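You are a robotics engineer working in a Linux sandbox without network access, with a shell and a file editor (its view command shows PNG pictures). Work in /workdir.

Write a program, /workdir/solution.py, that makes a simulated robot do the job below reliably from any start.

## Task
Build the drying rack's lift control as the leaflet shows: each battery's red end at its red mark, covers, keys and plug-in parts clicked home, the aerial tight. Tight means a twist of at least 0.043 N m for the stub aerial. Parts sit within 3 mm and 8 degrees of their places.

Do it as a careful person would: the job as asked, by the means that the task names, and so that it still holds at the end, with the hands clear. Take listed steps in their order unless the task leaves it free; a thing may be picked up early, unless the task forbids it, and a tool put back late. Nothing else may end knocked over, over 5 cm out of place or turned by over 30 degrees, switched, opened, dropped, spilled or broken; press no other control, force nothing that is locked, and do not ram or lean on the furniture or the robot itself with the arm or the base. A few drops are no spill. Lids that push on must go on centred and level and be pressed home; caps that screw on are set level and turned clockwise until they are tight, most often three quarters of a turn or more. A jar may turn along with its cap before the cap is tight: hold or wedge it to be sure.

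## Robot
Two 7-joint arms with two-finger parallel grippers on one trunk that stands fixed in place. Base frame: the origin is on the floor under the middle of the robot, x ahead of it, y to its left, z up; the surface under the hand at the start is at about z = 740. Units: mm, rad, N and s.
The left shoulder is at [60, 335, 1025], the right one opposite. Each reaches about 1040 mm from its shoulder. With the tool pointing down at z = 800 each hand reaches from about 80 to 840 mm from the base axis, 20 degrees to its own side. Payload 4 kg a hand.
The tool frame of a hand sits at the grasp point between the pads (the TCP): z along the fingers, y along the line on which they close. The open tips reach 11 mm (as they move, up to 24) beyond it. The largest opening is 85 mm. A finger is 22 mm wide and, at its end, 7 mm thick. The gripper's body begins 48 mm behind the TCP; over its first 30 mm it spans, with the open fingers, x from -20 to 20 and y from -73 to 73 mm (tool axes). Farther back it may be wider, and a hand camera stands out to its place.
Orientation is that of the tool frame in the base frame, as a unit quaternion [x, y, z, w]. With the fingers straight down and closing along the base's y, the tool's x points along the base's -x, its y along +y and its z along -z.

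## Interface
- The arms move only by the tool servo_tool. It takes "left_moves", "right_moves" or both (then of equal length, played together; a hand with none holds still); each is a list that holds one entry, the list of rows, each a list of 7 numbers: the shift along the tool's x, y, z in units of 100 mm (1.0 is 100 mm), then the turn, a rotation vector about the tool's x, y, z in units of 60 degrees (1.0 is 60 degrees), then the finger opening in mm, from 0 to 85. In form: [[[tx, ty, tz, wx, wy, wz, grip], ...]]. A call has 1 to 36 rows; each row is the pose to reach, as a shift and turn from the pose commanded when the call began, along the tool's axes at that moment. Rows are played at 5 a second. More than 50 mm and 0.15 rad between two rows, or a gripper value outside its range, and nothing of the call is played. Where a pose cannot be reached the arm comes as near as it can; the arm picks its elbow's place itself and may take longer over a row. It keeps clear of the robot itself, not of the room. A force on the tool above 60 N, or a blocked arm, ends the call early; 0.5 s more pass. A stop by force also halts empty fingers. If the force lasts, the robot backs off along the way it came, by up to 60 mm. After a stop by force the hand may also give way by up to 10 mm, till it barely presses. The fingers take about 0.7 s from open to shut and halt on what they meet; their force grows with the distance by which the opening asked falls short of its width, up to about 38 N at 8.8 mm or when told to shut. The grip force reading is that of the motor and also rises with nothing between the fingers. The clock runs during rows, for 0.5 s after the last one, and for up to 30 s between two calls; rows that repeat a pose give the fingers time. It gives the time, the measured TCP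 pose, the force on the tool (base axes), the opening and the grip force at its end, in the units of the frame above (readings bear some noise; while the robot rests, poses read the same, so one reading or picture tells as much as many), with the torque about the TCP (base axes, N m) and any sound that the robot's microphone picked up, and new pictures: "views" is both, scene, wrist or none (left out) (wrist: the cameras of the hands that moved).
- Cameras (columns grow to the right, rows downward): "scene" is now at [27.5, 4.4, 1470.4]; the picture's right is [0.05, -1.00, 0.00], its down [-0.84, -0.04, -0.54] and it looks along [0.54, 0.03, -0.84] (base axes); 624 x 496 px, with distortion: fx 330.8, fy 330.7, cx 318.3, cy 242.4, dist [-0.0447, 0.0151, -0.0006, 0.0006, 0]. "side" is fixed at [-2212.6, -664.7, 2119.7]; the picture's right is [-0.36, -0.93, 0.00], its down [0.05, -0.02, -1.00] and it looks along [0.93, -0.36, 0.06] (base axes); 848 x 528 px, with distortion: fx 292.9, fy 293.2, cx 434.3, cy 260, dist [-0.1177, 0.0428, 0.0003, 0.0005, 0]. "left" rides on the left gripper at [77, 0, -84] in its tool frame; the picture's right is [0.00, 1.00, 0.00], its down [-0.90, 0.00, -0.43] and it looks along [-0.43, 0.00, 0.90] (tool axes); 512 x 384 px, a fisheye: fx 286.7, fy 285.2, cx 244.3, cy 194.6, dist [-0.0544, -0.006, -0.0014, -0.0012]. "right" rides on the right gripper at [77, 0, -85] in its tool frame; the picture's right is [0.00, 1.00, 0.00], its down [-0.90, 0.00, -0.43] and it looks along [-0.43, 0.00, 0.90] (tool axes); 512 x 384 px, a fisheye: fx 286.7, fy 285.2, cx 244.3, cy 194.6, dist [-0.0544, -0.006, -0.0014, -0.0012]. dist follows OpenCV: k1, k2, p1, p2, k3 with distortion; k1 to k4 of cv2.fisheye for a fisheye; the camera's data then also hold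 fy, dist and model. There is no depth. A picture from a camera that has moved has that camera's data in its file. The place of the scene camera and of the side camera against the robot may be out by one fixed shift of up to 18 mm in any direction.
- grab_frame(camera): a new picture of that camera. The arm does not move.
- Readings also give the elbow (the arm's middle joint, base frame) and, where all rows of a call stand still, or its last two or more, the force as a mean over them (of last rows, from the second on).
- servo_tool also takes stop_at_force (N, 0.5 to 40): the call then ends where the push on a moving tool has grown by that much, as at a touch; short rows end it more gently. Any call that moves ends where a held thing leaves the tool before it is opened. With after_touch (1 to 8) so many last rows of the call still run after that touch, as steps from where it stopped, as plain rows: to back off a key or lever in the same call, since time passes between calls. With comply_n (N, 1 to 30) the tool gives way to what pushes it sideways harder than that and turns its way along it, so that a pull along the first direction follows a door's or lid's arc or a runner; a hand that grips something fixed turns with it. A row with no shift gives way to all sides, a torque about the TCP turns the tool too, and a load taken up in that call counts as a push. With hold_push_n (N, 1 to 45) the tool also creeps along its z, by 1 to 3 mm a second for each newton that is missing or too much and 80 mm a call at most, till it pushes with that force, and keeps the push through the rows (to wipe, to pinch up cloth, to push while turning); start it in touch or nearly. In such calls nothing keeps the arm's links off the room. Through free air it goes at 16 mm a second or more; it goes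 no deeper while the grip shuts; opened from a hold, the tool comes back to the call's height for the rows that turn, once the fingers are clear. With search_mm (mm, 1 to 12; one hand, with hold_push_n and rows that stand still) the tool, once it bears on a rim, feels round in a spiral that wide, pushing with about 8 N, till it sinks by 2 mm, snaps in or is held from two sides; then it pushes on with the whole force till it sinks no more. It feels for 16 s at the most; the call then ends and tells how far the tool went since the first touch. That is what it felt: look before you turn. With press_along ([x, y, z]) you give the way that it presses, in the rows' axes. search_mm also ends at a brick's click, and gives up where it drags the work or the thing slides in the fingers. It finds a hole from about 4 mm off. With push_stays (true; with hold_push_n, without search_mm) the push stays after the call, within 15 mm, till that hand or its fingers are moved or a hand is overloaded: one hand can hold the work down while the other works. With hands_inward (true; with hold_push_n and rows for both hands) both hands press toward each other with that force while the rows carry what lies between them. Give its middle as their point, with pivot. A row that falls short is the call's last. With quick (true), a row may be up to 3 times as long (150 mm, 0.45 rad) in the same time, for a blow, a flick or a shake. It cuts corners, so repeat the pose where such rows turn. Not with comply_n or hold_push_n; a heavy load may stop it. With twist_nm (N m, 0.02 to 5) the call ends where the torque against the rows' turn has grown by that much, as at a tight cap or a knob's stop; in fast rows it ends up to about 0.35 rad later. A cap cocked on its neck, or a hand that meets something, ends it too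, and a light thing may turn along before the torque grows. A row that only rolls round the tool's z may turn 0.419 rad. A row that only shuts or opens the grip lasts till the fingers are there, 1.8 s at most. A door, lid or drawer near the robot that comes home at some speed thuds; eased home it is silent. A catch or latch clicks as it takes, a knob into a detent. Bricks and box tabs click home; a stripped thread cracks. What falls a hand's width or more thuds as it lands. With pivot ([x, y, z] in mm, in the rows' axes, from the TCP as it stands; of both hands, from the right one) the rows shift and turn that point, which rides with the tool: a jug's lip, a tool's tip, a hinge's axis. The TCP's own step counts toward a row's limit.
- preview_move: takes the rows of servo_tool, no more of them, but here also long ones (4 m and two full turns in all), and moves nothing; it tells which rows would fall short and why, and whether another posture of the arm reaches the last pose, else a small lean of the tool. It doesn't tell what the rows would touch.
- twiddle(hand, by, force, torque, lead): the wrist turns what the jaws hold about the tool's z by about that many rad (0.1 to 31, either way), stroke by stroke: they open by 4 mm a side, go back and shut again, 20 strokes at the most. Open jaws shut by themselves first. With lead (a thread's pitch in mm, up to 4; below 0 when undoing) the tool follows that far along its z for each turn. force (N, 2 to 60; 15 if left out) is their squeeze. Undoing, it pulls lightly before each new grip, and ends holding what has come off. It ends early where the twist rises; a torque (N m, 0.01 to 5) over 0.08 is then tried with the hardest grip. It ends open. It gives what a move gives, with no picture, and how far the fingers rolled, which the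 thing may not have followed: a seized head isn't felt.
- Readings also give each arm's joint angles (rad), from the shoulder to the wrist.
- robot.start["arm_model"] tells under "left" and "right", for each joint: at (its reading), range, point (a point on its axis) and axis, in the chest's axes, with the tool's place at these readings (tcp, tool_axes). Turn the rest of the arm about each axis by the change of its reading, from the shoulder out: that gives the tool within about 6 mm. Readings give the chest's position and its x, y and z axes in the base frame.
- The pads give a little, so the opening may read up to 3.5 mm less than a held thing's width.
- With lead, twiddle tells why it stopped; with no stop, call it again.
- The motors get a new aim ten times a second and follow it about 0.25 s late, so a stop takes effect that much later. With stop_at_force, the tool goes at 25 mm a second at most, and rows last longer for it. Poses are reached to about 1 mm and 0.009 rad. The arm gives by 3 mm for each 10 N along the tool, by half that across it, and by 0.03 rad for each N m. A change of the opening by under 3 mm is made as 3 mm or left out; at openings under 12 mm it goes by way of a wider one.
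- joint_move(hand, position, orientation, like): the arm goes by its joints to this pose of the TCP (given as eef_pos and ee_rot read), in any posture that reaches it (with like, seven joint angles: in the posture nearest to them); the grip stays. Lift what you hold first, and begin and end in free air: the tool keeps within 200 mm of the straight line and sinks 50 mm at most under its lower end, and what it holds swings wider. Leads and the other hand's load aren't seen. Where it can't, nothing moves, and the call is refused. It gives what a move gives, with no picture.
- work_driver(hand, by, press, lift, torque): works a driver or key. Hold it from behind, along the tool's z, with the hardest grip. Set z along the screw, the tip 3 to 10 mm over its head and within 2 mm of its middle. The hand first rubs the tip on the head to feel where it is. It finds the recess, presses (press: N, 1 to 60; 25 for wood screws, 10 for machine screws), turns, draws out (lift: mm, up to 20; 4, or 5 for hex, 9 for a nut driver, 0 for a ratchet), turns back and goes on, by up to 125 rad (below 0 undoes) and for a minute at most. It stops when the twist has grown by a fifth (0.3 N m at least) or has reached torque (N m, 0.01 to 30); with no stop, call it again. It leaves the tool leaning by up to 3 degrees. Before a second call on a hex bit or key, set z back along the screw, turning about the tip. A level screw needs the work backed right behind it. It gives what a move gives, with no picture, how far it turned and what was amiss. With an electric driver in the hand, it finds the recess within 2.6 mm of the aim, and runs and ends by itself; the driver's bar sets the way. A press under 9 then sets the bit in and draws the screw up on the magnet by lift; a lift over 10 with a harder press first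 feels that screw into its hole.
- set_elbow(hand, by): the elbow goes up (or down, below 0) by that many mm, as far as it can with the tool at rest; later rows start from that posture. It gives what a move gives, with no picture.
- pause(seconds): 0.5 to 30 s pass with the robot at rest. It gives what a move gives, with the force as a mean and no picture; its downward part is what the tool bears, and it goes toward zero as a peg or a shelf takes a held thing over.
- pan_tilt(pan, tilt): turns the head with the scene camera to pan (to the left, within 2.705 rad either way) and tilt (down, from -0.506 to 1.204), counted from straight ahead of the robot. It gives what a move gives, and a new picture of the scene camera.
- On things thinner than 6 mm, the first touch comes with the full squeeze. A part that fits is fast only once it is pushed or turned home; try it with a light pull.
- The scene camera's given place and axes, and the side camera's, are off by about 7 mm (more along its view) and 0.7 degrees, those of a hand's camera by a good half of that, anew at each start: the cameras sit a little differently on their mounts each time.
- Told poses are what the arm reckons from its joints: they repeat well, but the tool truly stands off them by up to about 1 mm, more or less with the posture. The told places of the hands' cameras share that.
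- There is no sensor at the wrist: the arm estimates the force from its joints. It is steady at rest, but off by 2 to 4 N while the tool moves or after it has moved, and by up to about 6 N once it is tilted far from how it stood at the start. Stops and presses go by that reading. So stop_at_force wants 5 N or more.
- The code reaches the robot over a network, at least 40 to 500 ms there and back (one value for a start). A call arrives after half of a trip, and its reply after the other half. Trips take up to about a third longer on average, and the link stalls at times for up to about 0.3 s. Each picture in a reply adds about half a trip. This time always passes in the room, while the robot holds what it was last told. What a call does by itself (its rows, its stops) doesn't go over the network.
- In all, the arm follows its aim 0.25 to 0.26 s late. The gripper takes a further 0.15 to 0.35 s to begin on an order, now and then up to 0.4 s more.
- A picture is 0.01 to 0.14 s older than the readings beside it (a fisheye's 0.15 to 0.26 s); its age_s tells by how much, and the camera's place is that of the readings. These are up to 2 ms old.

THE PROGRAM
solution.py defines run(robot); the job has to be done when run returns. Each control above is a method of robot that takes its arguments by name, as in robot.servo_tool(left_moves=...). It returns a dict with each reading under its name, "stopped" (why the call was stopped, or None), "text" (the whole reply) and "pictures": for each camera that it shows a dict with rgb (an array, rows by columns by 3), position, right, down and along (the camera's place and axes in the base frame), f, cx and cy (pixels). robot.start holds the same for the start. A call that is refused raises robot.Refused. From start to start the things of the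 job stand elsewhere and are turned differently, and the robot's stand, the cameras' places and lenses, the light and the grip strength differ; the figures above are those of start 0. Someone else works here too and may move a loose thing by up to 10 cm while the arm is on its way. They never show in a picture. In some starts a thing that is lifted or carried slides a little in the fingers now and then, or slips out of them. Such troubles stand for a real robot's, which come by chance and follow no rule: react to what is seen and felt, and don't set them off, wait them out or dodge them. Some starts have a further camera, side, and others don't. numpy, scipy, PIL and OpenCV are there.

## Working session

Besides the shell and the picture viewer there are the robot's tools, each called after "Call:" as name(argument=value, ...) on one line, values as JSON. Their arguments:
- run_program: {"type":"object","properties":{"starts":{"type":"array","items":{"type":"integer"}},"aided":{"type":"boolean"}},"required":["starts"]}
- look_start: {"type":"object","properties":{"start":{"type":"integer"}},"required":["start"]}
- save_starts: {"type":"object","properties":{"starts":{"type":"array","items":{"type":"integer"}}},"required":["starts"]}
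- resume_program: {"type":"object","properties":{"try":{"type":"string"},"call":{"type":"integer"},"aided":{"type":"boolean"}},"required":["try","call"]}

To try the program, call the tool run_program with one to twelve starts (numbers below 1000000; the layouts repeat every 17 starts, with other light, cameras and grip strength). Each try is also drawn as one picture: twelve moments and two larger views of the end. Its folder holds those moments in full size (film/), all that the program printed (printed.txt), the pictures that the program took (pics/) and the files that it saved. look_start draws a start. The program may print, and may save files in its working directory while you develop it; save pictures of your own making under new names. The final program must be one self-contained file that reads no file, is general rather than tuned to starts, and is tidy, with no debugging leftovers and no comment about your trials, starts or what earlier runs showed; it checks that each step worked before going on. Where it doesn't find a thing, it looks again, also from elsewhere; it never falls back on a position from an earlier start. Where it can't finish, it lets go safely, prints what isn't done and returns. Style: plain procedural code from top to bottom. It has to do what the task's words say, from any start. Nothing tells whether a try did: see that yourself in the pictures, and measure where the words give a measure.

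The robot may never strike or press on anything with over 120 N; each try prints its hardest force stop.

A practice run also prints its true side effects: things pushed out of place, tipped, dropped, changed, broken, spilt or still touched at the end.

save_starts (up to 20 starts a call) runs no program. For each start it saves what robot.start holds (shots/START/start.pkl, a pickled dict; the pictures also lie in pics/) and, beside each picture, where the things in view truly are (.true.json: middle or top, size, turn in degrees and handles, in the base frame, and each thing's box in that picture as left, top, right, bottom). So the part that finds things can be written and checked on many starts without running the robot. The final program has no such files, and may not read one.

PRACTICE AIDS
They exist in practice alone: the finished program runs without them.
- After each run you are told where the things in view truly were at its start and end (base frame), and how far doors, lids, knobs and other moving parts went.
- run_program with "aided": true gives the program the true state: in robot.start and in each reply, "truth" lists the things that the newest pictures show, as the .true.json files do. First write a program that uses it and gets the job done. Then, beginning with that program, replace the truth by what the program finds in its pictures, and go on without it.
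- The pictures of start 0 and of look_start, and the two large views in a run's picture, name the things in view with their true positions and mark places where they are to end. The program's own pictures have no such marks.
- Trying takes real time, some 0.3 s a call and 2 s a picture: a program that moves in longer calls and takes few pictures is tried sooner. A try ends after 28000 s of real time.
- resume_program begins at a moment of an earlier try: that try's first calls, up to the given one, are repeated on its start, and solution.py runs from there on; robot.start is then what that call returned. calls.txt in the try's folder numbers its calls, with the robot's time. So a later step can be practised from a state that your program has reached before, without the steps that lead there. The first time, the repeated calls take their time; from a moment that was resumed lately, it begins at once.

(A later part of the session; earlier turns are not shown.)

```bash
cd /workdir; cat src/f_room.py src/g_find.py
```

```text
# ---------------------------------------------------------------- the table

def spread_out(view, images, points):
    """The images' values at a grid of points, and where the view shows them."""
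    uv, eye = project(view, np.eye(4), points), camera(view)[:3, 3]
    seen = in_picture(view, uv)
    seen[seen] = ~hidden(view.screens, eye, points[seen])
    return np.array([sample(image, uv, cv2.INTER_LINEAR) for image in images]), seen


def largest(mask):
    n, labels, stats, _ = cv2.connectedComponentsWithStats(mask.astype(np.uint8), connectivity=4)
    return labels == 1 + np.argmax(stats[1:, cv2.CC_STAT_AREA]) if n > 1 else mask


def lattice(T, xs, ys, z=0.0):
    return apply(T, np.stack([*np.meshgrid(xs, ys), np.full((len(ys), len(xs)), z)], -1))


def find_desk(views):
    """Finds the table's front edge and ends, and how deep it is up to the leaflets."""
    points = lattice(frame(UP * S.table), np.arange(0, 1100, 4), np.arange(-800, 800, 4))
    top, known = np.zeros((2, *points.shape[:2]), bool)
    for view in views:
        (bare,), seen = spread_out(view, [view.odds["table"]], points)
        top, known = top | (seen & (bare > 0.7)), known | seen
    top = largest(cv2.morphologyEx(np.uint8(top), cv2.MORPH_OPEN, np.ones((3, 3))))
    rim = points[top & (cv2.dilate((known & ~top).astype(np.uint8), np.ones((3, 3))) > 0)]
    best = (0, 0, 0)
    for yaw in range(-180, 1):
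        front = np.percentile(points[top] @ turn("z", yaw)[:, 1], 0.3)
        best = max(best, ((np.abs(rim @ turn("z", yaw)[:, 1] - front) < 10).sum(), yaw, front))
    S.desk = flat(0, 0, S.table, best[1]) @ frame((0, best[2], 0))
    x, y, _ = apply(inv(S.desk), points[top]).T
    S.ends = np.percentile(x, [0.3, 99.7])
    S.foot = np.percentile([y[np.abs(x - at) < 6].max(initial=0) for at in np.arange(*S.ends, 10)], 40)
    S.wall = S.foot + 120
    S.leaflets = backdrop([(-1500, 1500)])


def backdrop(spans):
    """The wall, and the leaflets that lean on it over these spans of the table."""
    leaning = S.desk @ frame((0, S.foot - 4, 0), turn("x", -22))
    return (placed([box(0, S.wall + 140, 4000, 300, -500, 1500)], S.desk)
            + placed([box((a + b) / 2, 75, b - a, 150, 0, 330) for a, b in spans], leaning))


def vantage(point, distance, dislike, hands=HANDS):
    """The hand and the pose from which to look at the point; dislike(ray, roll) rates each way."""
    sight, found, S.tall = turn("y", -14)[:, 2], [], 90
    for yaw, lean in product(range(0, 360, 30), leans_of(12, 24, 38)):
        axes = tool_axes(yaw, lean)
        T = frame(point - axes @ (EYE + sight * distance), axes)
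        found += [(worry(ease(hand, T)) + dislike(axes @ sight, posture(hand, T).roll) + 2 * (hand != S.hand), hand, T)
                  for hand in hands]
    balls, blocks = hand_balls(85), obstacles()
    for cost, hand, T in sorted(found, key=lambda way: way[0]):
        if cost < 40 and min(gap(balls, T, blocks), height(balls, T)) > 15:
            return hand, T
    return None, None


def look_from(hand, T):
    use(hand)
    travel(hand, T, grip=85)
    return snap(hand)


def tour(attempt):
    """Pictures from above, all along the table; the wrist's roll changes from one to the next, the places with each attempt."""
    xs = np.arange(S.ends[0] + 70 + 40 * (attempt // 2 % 3), S.ends[1], 125)
    stations = [(x, S.foot * (0.42, 0.68)[k % 2], 0) for k, x in enumerate(xs, attempt)]
    stations = apply(S.desk, np.array([(S.ends[0] + 40, S.foot * 0.85, 0)] + stations))
    views = []
    for hand in sorted(HANDS, key=lambda hand: hand != S.hand):
        for point, wish in zip(stations, cycle((250, 110))):
            _, T = vantage(point, 270, lambda ray, roll: between(ray, -UP) ** 2 / 25 + abs(roll - wish) / 8, [hand])
            if T is not None and SIDE[hand] * T[1, 3] > -130:
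                with suppress(Trouble):
                    views.append(look_from(hand, T))
    if len(views) < 3:
        raise Trouble("the table cannot be looked over")
    if LOG and attempt: keep_tour(views)  #D
    return views


def draw_back():
    """Draws both hands toward the chest.  Returns pictures from before and after."""
    views = [make_view(hand, S.reply["pictures"][hand], S.tool[hand], opening(hand)) for hand in HANDS]
    for hand in HANDS:
        start = S.aim[hand]
        move(hand, frame((410, SIDE[hand] * 150, S.table + 260), start[:3, :3]), grip=85, rest=2)
        views.append(snap(hand))
    return views



# ---------------------------------------------------------------- finding the parts

CELL = 2.0


def align(views):
    """Rough camera mounts: those with which the pictures agree best about what lies on the table."""
    points = lattice(S.desk, np.arange(S.ends[0] + 10, S.ends[1] - 10, 4), np.arange(10, S.foot - 20, 4), 9)
    x, spread = np.zeros(12), np.array([4, 4, 4, 0.4, 0.4, 0.4] * 2)
    seen = np.array([cv2.erode(np.uint8(spread_out(view, [], points)[1]), np.ones((7, 7)))
                     & (norm(points - camera(view)[:3, 3], axis=2) < 350) for view in views])

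    def misses(x, images):
        S.mount = {hand: nudge(d) for hand, d in zip(HANDS, (x * spread).reshape(2, 6))}
        values = np.array([sample(image, project(view, np.eye(4), points)) for view, image in zip(views, images)])
        return np.r_[(values - (values * seen).sum(0) / np.maximum(seen.sum(0), 1))[seen > 0], x]

    for blur in (8, 8, 5, 5, 3, 3, 2):
        images = [cv2.GaussianBlur(view.odds["table"], (0, 0), blur) for view in views]
        miss = misses(x, images)
        J = np.array([(misses(x + dx, images) - miss) / 0.2 for dx in 0.2 * np.eye(12)]).T
        x -= np.linalg.lstsq(J, miss, rcond=None)[0]
    misses(x, images)


def calibrate(views, things, fingers=()):
    """Exact camera mounts from the edges of things that lie flat, and of the fingers."""
    before = dict(S.mount)
    pairs = [(view, k) for k, item in enumerate(things) for view in views_of(views, item.T)]

    def scene(x):
        S.mount = {hand: before[hand] @ nudge(d) for hand, d in zip(HANDS, x[:12].reshape(2, 6))}
        frames = [flat(*item.T[:2, 3] + [dx, dy], S.table, yaw) @ frame(axes=item.T[:3, :3])
                  for item, (dx, dy, yaw) in zip(things, x[12:].reshape(-1, 3))]
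        return [(view, things[k].model, frames[k]) for view, k in pairs] + [*fingers]

    scene(adjust(scene, [6, 6, 6, 1, 1, 1] * 2 + [4, 4, 4] * len(things), (5, 5, 4, 3, 2))[0])


def match_fingers(views, hand):
    """Shifts a camera, with its aim kept on the table, until the finger tips match.  Returns them as a scene."""
    before = S.mount[hand]
    fingers = [(SimpleNamespace(**{**vars(view), "screens": []}), finger_faces(view.opening), view.tool)
               for view in views if view.hand == hand]

    def scene(x):
        S.mount[hand] = before @ nudge([*x, 0.21 * x[1], -0.21 * x[0], 0])
        return fingers

    fits = [adjust(scene, [4, 4, 4], (6, 4, 3, 2), np.array([a, b, 0.0]))
            for a, b in product((-5, -2.5, 0, 2.5, 5), repeat=2) if fingers] or [(np.zeros(3), 0)]
    log("  fingers", hand, *max(fits, key=lambda found: found[1]), sorted({round(s, 1) for _, s in fits})[-3:])  #D
    return scene(max(fits, key=lambda found: found[1])[0])


def views_of(views, T):
    """The nearest of the views that show the place."""
    views = [view for view in views if in_picture(view, project(view, T, np.zeros(3)))]
    away = [norm(camera(view)[:3, 3] - T[:3, 3]) for view in views]
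    return [view for view, d in zip(views, away) if d < min(away) + 110]


def grown(mask, cells):
    return cv2.dilate(np.uint8(mask), cv2.getStructuringElement(cv2.MORPH_ELLIPSE, (2 * round(cells) + 1,) * 2)) > 0


def paint(pieces, eye, radius, cell):
    """Masks by colour of the pieces, as the eye sees them against the plane z = 0, and of a ring around them."""
    half = int((radius + 8) / cell)
    image = np.zeros((2 * half + 1,) * 2, np.uint8)
    for p in sorted(pieces, key=lambda p: p.V[:, 2].max() + 0.01 * (not p.solid)):
        if p.colour and (p.solid or p.N[0] @ (eye - p.V[0]) > 0):
            xy = eye[:2] + (p.V[:, :2] - eye[:2]) * eye[2] / (eye[2] - p.V[:, 2:])
            hull = cv2.convexHull(np.int32(16 * (xy / cell + half)))
            cv2.fillConvexPoly(image, hull, list(COLOURS).index(p.colour), shift=4)
    masks = {colour: image == k for k, colour in enumerate(COLOURS) if k and (image == k).any()}
    return {**masks, "ring": grown(image, 6 / cell) & ~grown(image, 2 / cell)}


def with_ring(maps, item):
    """Adds how well each place would do for the ring: best is the table, worst the thing's own colour.

    A fallen battery may lie in the dark shell, where only its red end stands out.
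    """
    own = "red" if item.fallen and item.kind == "battery" else item.pieces[0].colour
    return {**maps, "ring": 0.3 * (1 if item.fallen else maps["table"]) + 0.7 * (1 - maps[own])}


def blend(means, masks):
    """One score from 0 to 1, out of how well each mask was met."""
    weights = {colour: masks[colour].sum() ** 0.5 for colour in means if colour != "ring"}
    body = sum(w * np.log(np.maximum(means[colour], 0) + 0.03) for colour, w in weights.items())
    return np.exp(body / sum(weights.values())) * means["ring"] ** 2


def plan_view(views, points):
    """The colours' odds at the points, most of all from the views that look straight down on them."""
    total, weights = 0, 1e-6
    for view in views:
        values, seen = spread_out(view, view.odds.values(), points)
        weight = seen * np.maximum(unit(camera(view)[:3, 3] - points)[..., 2], 0) ** 10
        total, weights = total + values * weight, weights + weight
    return dict(zip(COLOURS, np.float32(total / weights)))


def likeness(views, item, T):
    """How well the views show the thing's colours at this frame, from 0 to 1."""
    base = frame(apply(T, PARTS[item.kind].centre))
    pieces = placed(item.pieces, inv(base) @ T)
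    radius = 1.2 * max(norm(p.V, axis=1).max() for p in pieces)
    sums, counts = {}, {}
    for view in views:
        masks = paint(pieces, camera(view)[:3, 3] - base[:3, 3], radius, 1.0)
        steps = np.arange(len(masks["ring"])) - len(masks["ring"]) // 2
        values, seen = spread_out(view, view.odds.values(), lattice(base, steps, steps))
        maps = with_ring(dict(zip(COLOURS, values)), item)
        for colour, mask in masks.items():
            if (mask & seen).any():
                sums[colour] = sums.get(colour, 0) + maps[colour][mask & seen].sum()
                counts[colour] = counts.get(colour, 0) + (mask & seen).sum()
    if "ring" not in sums or len(sums) < 2:
        return 0.0
    return blend({colour: sums[colour] / counts[colour] for colour in sums}, counts)


def resting(kind, axes):
    """The frame of a part that lies on z = 0 with these axes, over the origin."""
    p = PARTS[kind]
    return frame(-axes @ p.centre * [1, 1, 0] - UP * min((piece.V @ axes[2]).min() for piece in p.pieces), axes)


def matches(item, maps, points):
    """For each way that the thing can lie, the places where its look from above fits the maps best."""
    found, maps = [], with_ring(maps, item)
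    for axes in lies(item):
        T = resting(item.kind, axes)
        radius = max(norm(p.V[:, :2], axis=1).max() for p in placed(item.pieces, T))
        best, turned = np.zeros((2, *points.shape[:2]))
        ways = max(len(PARTS[item.kind].seats), 1) if axes[2, 2] == 1 else 1
        for yaw in range(0, 360 // ways, 15 if radius < 50 else 6):
            masks = paint(placed(item.pieces, flat(0, 0, 0, yaw) @ T), UP * 1e5, radius, CELL)
            score = blend({c: cv2.filter2D(maps[c], -1, np.float32(m / m.sum())) for c, m in masks.items()}, masks)
            best, turned = np.maximum(best, score), np.where(score > best, yaw, turned)
        for _ in range(3):
            k = np.unravel_index(best.argmax(), best.shape)
            found.append((best[k], flat(*points[k][:2], S.table, turned[k] + heading(points[0, 1] - points[0, 0])) @ T))
            best[norm(points - points[k], axis=2) < radius + 4] = 0
    return [T for score, T in found if score > max(0.15, 0.6 * max(score for score, _ in found))]


def buried(item, T):
    """Whether at this frame the thing would lie in or under what is built into the shell."""
    middle = apply(inv(S.shell.T) @ T, PARTS[item.kind].centre) + 3 * UP
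    return hidden(S.shell.pieces, middle + 100 * UP, middle[None])[0]


def settle(views, item, T, free=False):
    """Fits the thing near T, at the same height and tilt unless these are free.  Returns a score and its frame."""
    views = views_of(views, T)
    if not views:
        return 0.0, T
    if free:
        T, share = fit(views, item.model, T, [4, 4, 5, 6, 6, 6], (10, 8, 6, 4, 3, 2, 2))
        T = raised(T, max(S.table - 0.5 - apply(T, item.model.P)[:, 2].min(), 0))
    else:
        T, share = fit(views, item.model, T, [4, 4, 0.05, 0.02, 0.02, 6])
    return 0.0 if item.fallen and buried(item, T) else share * likeness(views, item, T), T


def perch(views, item, score, T, guesses=()):
    """Tries whether the thing leans or lies on something, rather than flat as at T."""
    fits, centre = [(score, T)], apply(T, PARTS[item.kind].centre)
    leans = [s * 11 * axis for s in (-1, 1) for axis in T[:3, :3].T if abs(axis[2]) < 0.5]
    guesses = [*guesses] + [frame((*centre[:2], S.table + 3)) @ resting(item.kind, tilted(lean) @ T[:3, :3])
                            for lean in [(0, 0, 0)] + (leans if score < 0.5 else [])]
    for guess in guesses:
        better, found = settle(views, item, guess, True)
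        if better > 1.15 * score and (apply(found, PARTS[item.kind].centre)[2] > centre[2] + 2.5 or item.fallen):
            fits.append((better, found))
    return max(fits, key=lambda found: found[0])


def footprint(item, points, margin):
    corners = np.vstack([p.V for p in placed(item.pieces, item.T)])
    hull = cv2.convexHull(np.int32(np.round(apply(inv(S.desk), corners - points[0, 0] + S.desk[:3, 3])[:, :2] / CELL)))
    return grown(cv2.fillConvexPoly(np.zeros(points.shape[:2], np.uint8), hull, 1), margin / CELL)


def runs(row):
    """Where each stretch of true values begins and ends."""
    return np.flatnonzero(np.diff(np.r_[0, row, 0])).reshape(-1, 2)


def find_leaflets(views):
    """Finds over which spans of the table the leaflets stand."""
    xs, sheet = np.arange(*S.ends, 2), S.desk @ frame((0, S.foot, 0), turn("x", 67))
    covered = plan_view(views, lattice(sheet, xs, np.arange(16, 48, 4)))["table"].mean(0) < 0.4
    covered = cv2.morphologyEx(np.uint8(covered)[None], cv2.MORPH_OPEN, np.ones((1, 61)))[0]
    S.leaflets = backdrop([(xs[a] - 6, xs[b - 1] + 6) for a, b in runs(covered)])


def map_clutter(maps, points):
    """Boxes over all else: low ones for the beige rests and what may lie under a part, the others with their tops at z = 0."""
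    x, y, _ = apply(inv(S.desk), points).transpose(2, 0, 1)
    inside = (x > S.ends[0] + 12) & (x < S.ends[1] - 12) & (y > 12) & (sum(maps.values()) > 0.3)
    rests = inside & (maps["beige"] > np.maximum(maps["table"], 0.5)) & (y < S.foot + 40)
    other = inside & (maps["table"] < 0.5) & ~grown(rests, 1) & (y < S.foot - 12)
    near = np.any([footprint(item, points, 16) for item in S.things], 0)
    for item in filter(perched, S.things):
        rests |= ~grown(~footprint(item, points, 0), 8 / CELL)

    def boxes(mask, cells, low, high):
        mask = cv2.morphologyEx(np.uint8(mask), cv2.MORPH_OPEN, np.ones((cells, cells)))
        return placed([box((x[0, a] + x[0, b - 1]) / 2, at, CELL * (b - a), 2 * CELL, low, high)
                       for row, at in zip(mask[::2], y[::2, 0]) for a, b in runs(row)], S.desk)

    S.rests, S.clutter = boxes(rests, 2, 0, 8) + boxes(other & near, 3, 0, 10), boxes(other & ~near, 3, -100, 0)


def tumble(views, item, T):
    """Fits a fallen thing near T, at whatever height and tilt matches best."""
    p, best = PARTS[item.kind], settle(views, item, T, True)
    angles = (-10, 10, -20, 20) if p.size.max() > 45 else (-30, 30, -60, 60, -90, 90, 180)
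    for _ in range(3):
        score, T = best
        starts = [raised(T, -12)] + [frame(step * axis) @ T for axis in np.eye(3) for step in (-6, 6)]
        starts += [T @ frame(p.centre, turn(axis, angle)) @ frame(-p.centre) for axis in "xyz"[:3 - p.round] for angle in angles]
        best = max([best] + [settle(views, item, start, True) for start in starts], key=lambda found: found[0])
        if best[0] < 1.05 * score:
            break
    return best


def on_shell(views, item):
    """Looks for a fallen part on the shell: at its seats, by its colours, and by those that the shell doesn't have there."""
    p, own = PARTS[item.kind], paint(S.shell.pieces, UP * 1e5, 140, CELL)
    steps = CELL * (np.arange(len(own["ring"])) - len(own["ring"]) // 2)
    points = lattice(S.shell.T, steps, steps, 20)
    near = np.abs(steps)[:, None] < 35 + p.size.max() / 2
    plain = {colour: values * near for colour, values in plan_view(views, points).items()}
    foreign = {colour: np.where(grown(own[colour], 1), values / 5, values) if colour in own else values
               for colour, values in plain.items()}
    guesses = [raised(T, dz) for maps in (plain, foreign) for T in matches(item, maps, points) for dz in (3, 11, 19, 27)]
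    guesses += [S.shell.T @ frame((x, y, p.entry)) @ seat
                for seat in free_seats(item.kind)[::3] for x, y in product((-5, 0, 5), repeat=2)]
    fits = sorted((settle(views, item, T, True) for T in guesses), key=lambda found: found[0])
    return max((tumble(views, item, T) for _, T in fits[-3:]), key=lambda found: found[0])


def locate(views, kinds):
    """Finds the shell and these loose parts, the large ones first, and maps all else that is in the way."""
    points = lattice(S.desk, np.arange(S.ends[0] - 20, S.ends[1], CELL), np.arange(-10, S.wall, CELL), 10)
    views = [SimpleNamespace(**{**vars(view), "screens": view.screens + S.leaflets}) for view in views]
    maps = plan_view(views, points)
    S.things = []
    kinds = sorted(kinds, key=lambda kind: -PARTS[kind].size.prod())
    for item in [S.shell] + [thing(kind, fallen=kind == S.handled) for kind in kinds]:
        found = [settle(views, item, T) for T in matches(item, maps, points)] or [(0, np.eye(4))]
        reach = 600 if item is not S.shell else 150 if S.handled else None
        doubts = [1 + (norm(T[:3, 3] - S.shell.T[:3, 3]) / reach) ** 4 if reach else 1 for _, T in found]
        (score, T), doubt = max(zip(found, doubts), key=lambda pair: pair[0][0] / pair[1])
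        if 0 < score < 0.7 and item is not S.shell:
            score, T = perch(views, item, score, T)
        log("  locate", item.kind, "%.2f" % score, d6(T))  #D
        score /= doubt
        if item.fallen and score < 0.4:
            score, T = max((score, T), on_shell(views, item), key=lambda found: found[0])
            log("  on shell", item.kind, "%.2f" % score, d6(T), true_error(item, T))  #D
        if score > 0.12:
            item.T = T
        elif item is not S.shell:
            continue
        elif not S.handled:
            raise Trouble("the shell is not to be seen")
        S.things.append(item)
        taken = footprint(item, points, 4)
        for colour in maps:
            maps[colour][taken] = 0.8 * (colour == "table")
    map_clutter(maps, points)


def touch_spot():
    """A hand, and the pose in which its shut tips touch the table at a bare spot near the shell."""
    blocks, balls = obstacles(), hand_balls(0)
    ways = [(strain(hand, T) + worry(gap(balls, T, blocks) - 10) + cost + (hand != S.hand), hand, T)
            for spot, cost in islice(bare_spots(S.shell, blocks, 12), 15) for hand in HANDS
            for T in (frame(spot + UP * tip(0), tool_axes(yaw)) for yaw in range(0, 360, 45))]
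    return cheapest(ways)


def feel_table():
    """Checks the table's height by touch, which is good to 2 mm."""
    hand, T = warily(touch_spot)
    use(hand)
    travel(hand, raised(T, 14), grip=0)
    higher = lower(hand, raised(T, -25), 10, step=1.5) - 25
    log("table", hand, S.table + higher)  #D
    S.table += higher if abs(higher) > 2 else 0
    move(hand, raised(T, HOVER), step=12)


def first_look(first, attempt):
    """Finds the table, calibrates the cameras on the large parts and then finds all the parts."""
    find_desk(first)
    use("left")
    views = tour(attempt)
    align(views)
    locate(views, ("plate", "cover"))
    if LOG: pickle.dump(dict(first=pack(first), views=pack(views), truths=[S.robot.start.get("truth") or []] + S.robot.truths, reply={k: v for k, v in S.reply.items() if k != "pictures"}), open("survey.pkl", "wb"))  #D
    feel_table()
    calibrate(views, S.things)
    calibrate(views, S.things, match_fingers(views, "left") + match_fingers(views, "right"))
    find_desk(first + views)
    find_leaflets(views)
    locate(views, S.todo)


def dimple(views, T):
    """How much darker the middle of a key's lower face looks than its rim; undecided if no view shows that face."""
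    steps = np.arange(-6, 6.1, 1.5)
    ring = np.maximum(*np.abs(np.meshgrid(steps, steps)))
    total, weights = 0.12 * 0.02, 0.02
    for view in views:
        (light,), seen = spread_out(view, [np.log(view.image.sum(2) + 10)], lattice(T, steps, steps))
        weight = seen.all() * max(unit(T[:3, 3] - camera(view)[:3, 3]) @ T[:3, 2], 0) ** 3
        total, weights = total + weight * (np.median(light[ring == 4.5]) - light[ring < 2].mean()), weights + weight
    return total / weights


def socket_down(views, item):
    """A key's frame, or that frame turned over, whichever has the socket in its lower face."""
    over = item.T @ frame(UP * PARTS[item.kind].high[2], turn("x", 180))
    log("  dimple", item.kind, "%.2f %.2f" % (dimple(views, item.T), dimple(views, over)))  #D
    return max(item.T, over, key=lambda T: dimple(views, T))


def inspect(item):
    """Looks at the thing close by, from two sides or from four if it may lie on something, and fits it anew."""
    yaw = heading(item.T[:3, 2 if abs(item.T[2, 2]) < 0.7 else 0])
    slant = 0.8 if item.fallen else 1.1 if item.kind in SOCKETED and not upright(item) else 0.5
    views = []
    for side in range(0, 360, 90 if item.fallen or item.kind in ("battery", "board") else 180):
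        wish = slant * turn("z", yaw + side)[:, 0] - UP
        hand, T = vantage(centre_of(item), 145 + PARTS[item.kind].size.max() / 4, lambda ray, roll: between(ray, wish) / 2.5)
        if hand:
            views.append(look_from(hand, T))
            views[-1].screens += S.leaflets + (placed(S.shell.pieces, S.shell.T) if item.fallen else [])
    loose = tumble(views, item, item.T)[1] if item.fallen else item.T
    guesses = [on_bare_table(item.kind, loose)]
    if item.kind in SOCKETED:
        guesses += [flat(*centre_of(item)[:2], S.table, yaw + side) @ resting(item.kind, axes)
                    for axes in lies(item) for side in (0, 90)]
    score, T = perch(views, item, *max((refit(views, item, T) for T in guesses), key=lambda found: found[0]), [loose])
    show("inspect", views, item, T, score)  #D
    if score < 0.08:
        raise Trouble("the %s is not where it was" % item.kind)
    item.T = T
    if item.kind in SOCKETED:
        item.T = socket_down(views, item)


def refit(views, item, T):
    """Fits the thing at T, or a little beside it if that is clearly better.  The shell may have turned with the aerial."""
    first = settle(views, item, T)
    guesses = [frame(step * S.desk[:3, k]) @ T for step in (-3.5, 3.5) for k in (0, 1)]
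    guesses += [T @ flat(0, 0, 0, yaw) for yaw in (4, -4, -8, -12, -16) if item is S.shell and first[0] < 0.3]
    best = max((settle(views, item, guess) for guess in guesses), key=lambda found: found[0])
    return best if best[0] > 1.2 * first[0] else first


def relocate(views, item, limit):
    """Fits the thing anew just before it is touched; it may be off by so much.  A flat view only confirms it."""
    score, T = refit(views, item, item.T)
    show("relocate", views, item, T, score)  #D
    steep = between(camera(views[-1])[:3, 3] - centre_of(item), UP) < 55
    if score < 0.08 or norm(apply(T, PARTS[item.kind].centre) - centre_of(item)) > limit + 3 * (not steep):
        raise Trouble("the %s is not where it was" % item.kind)
    item.T = T if steep else item.T
```

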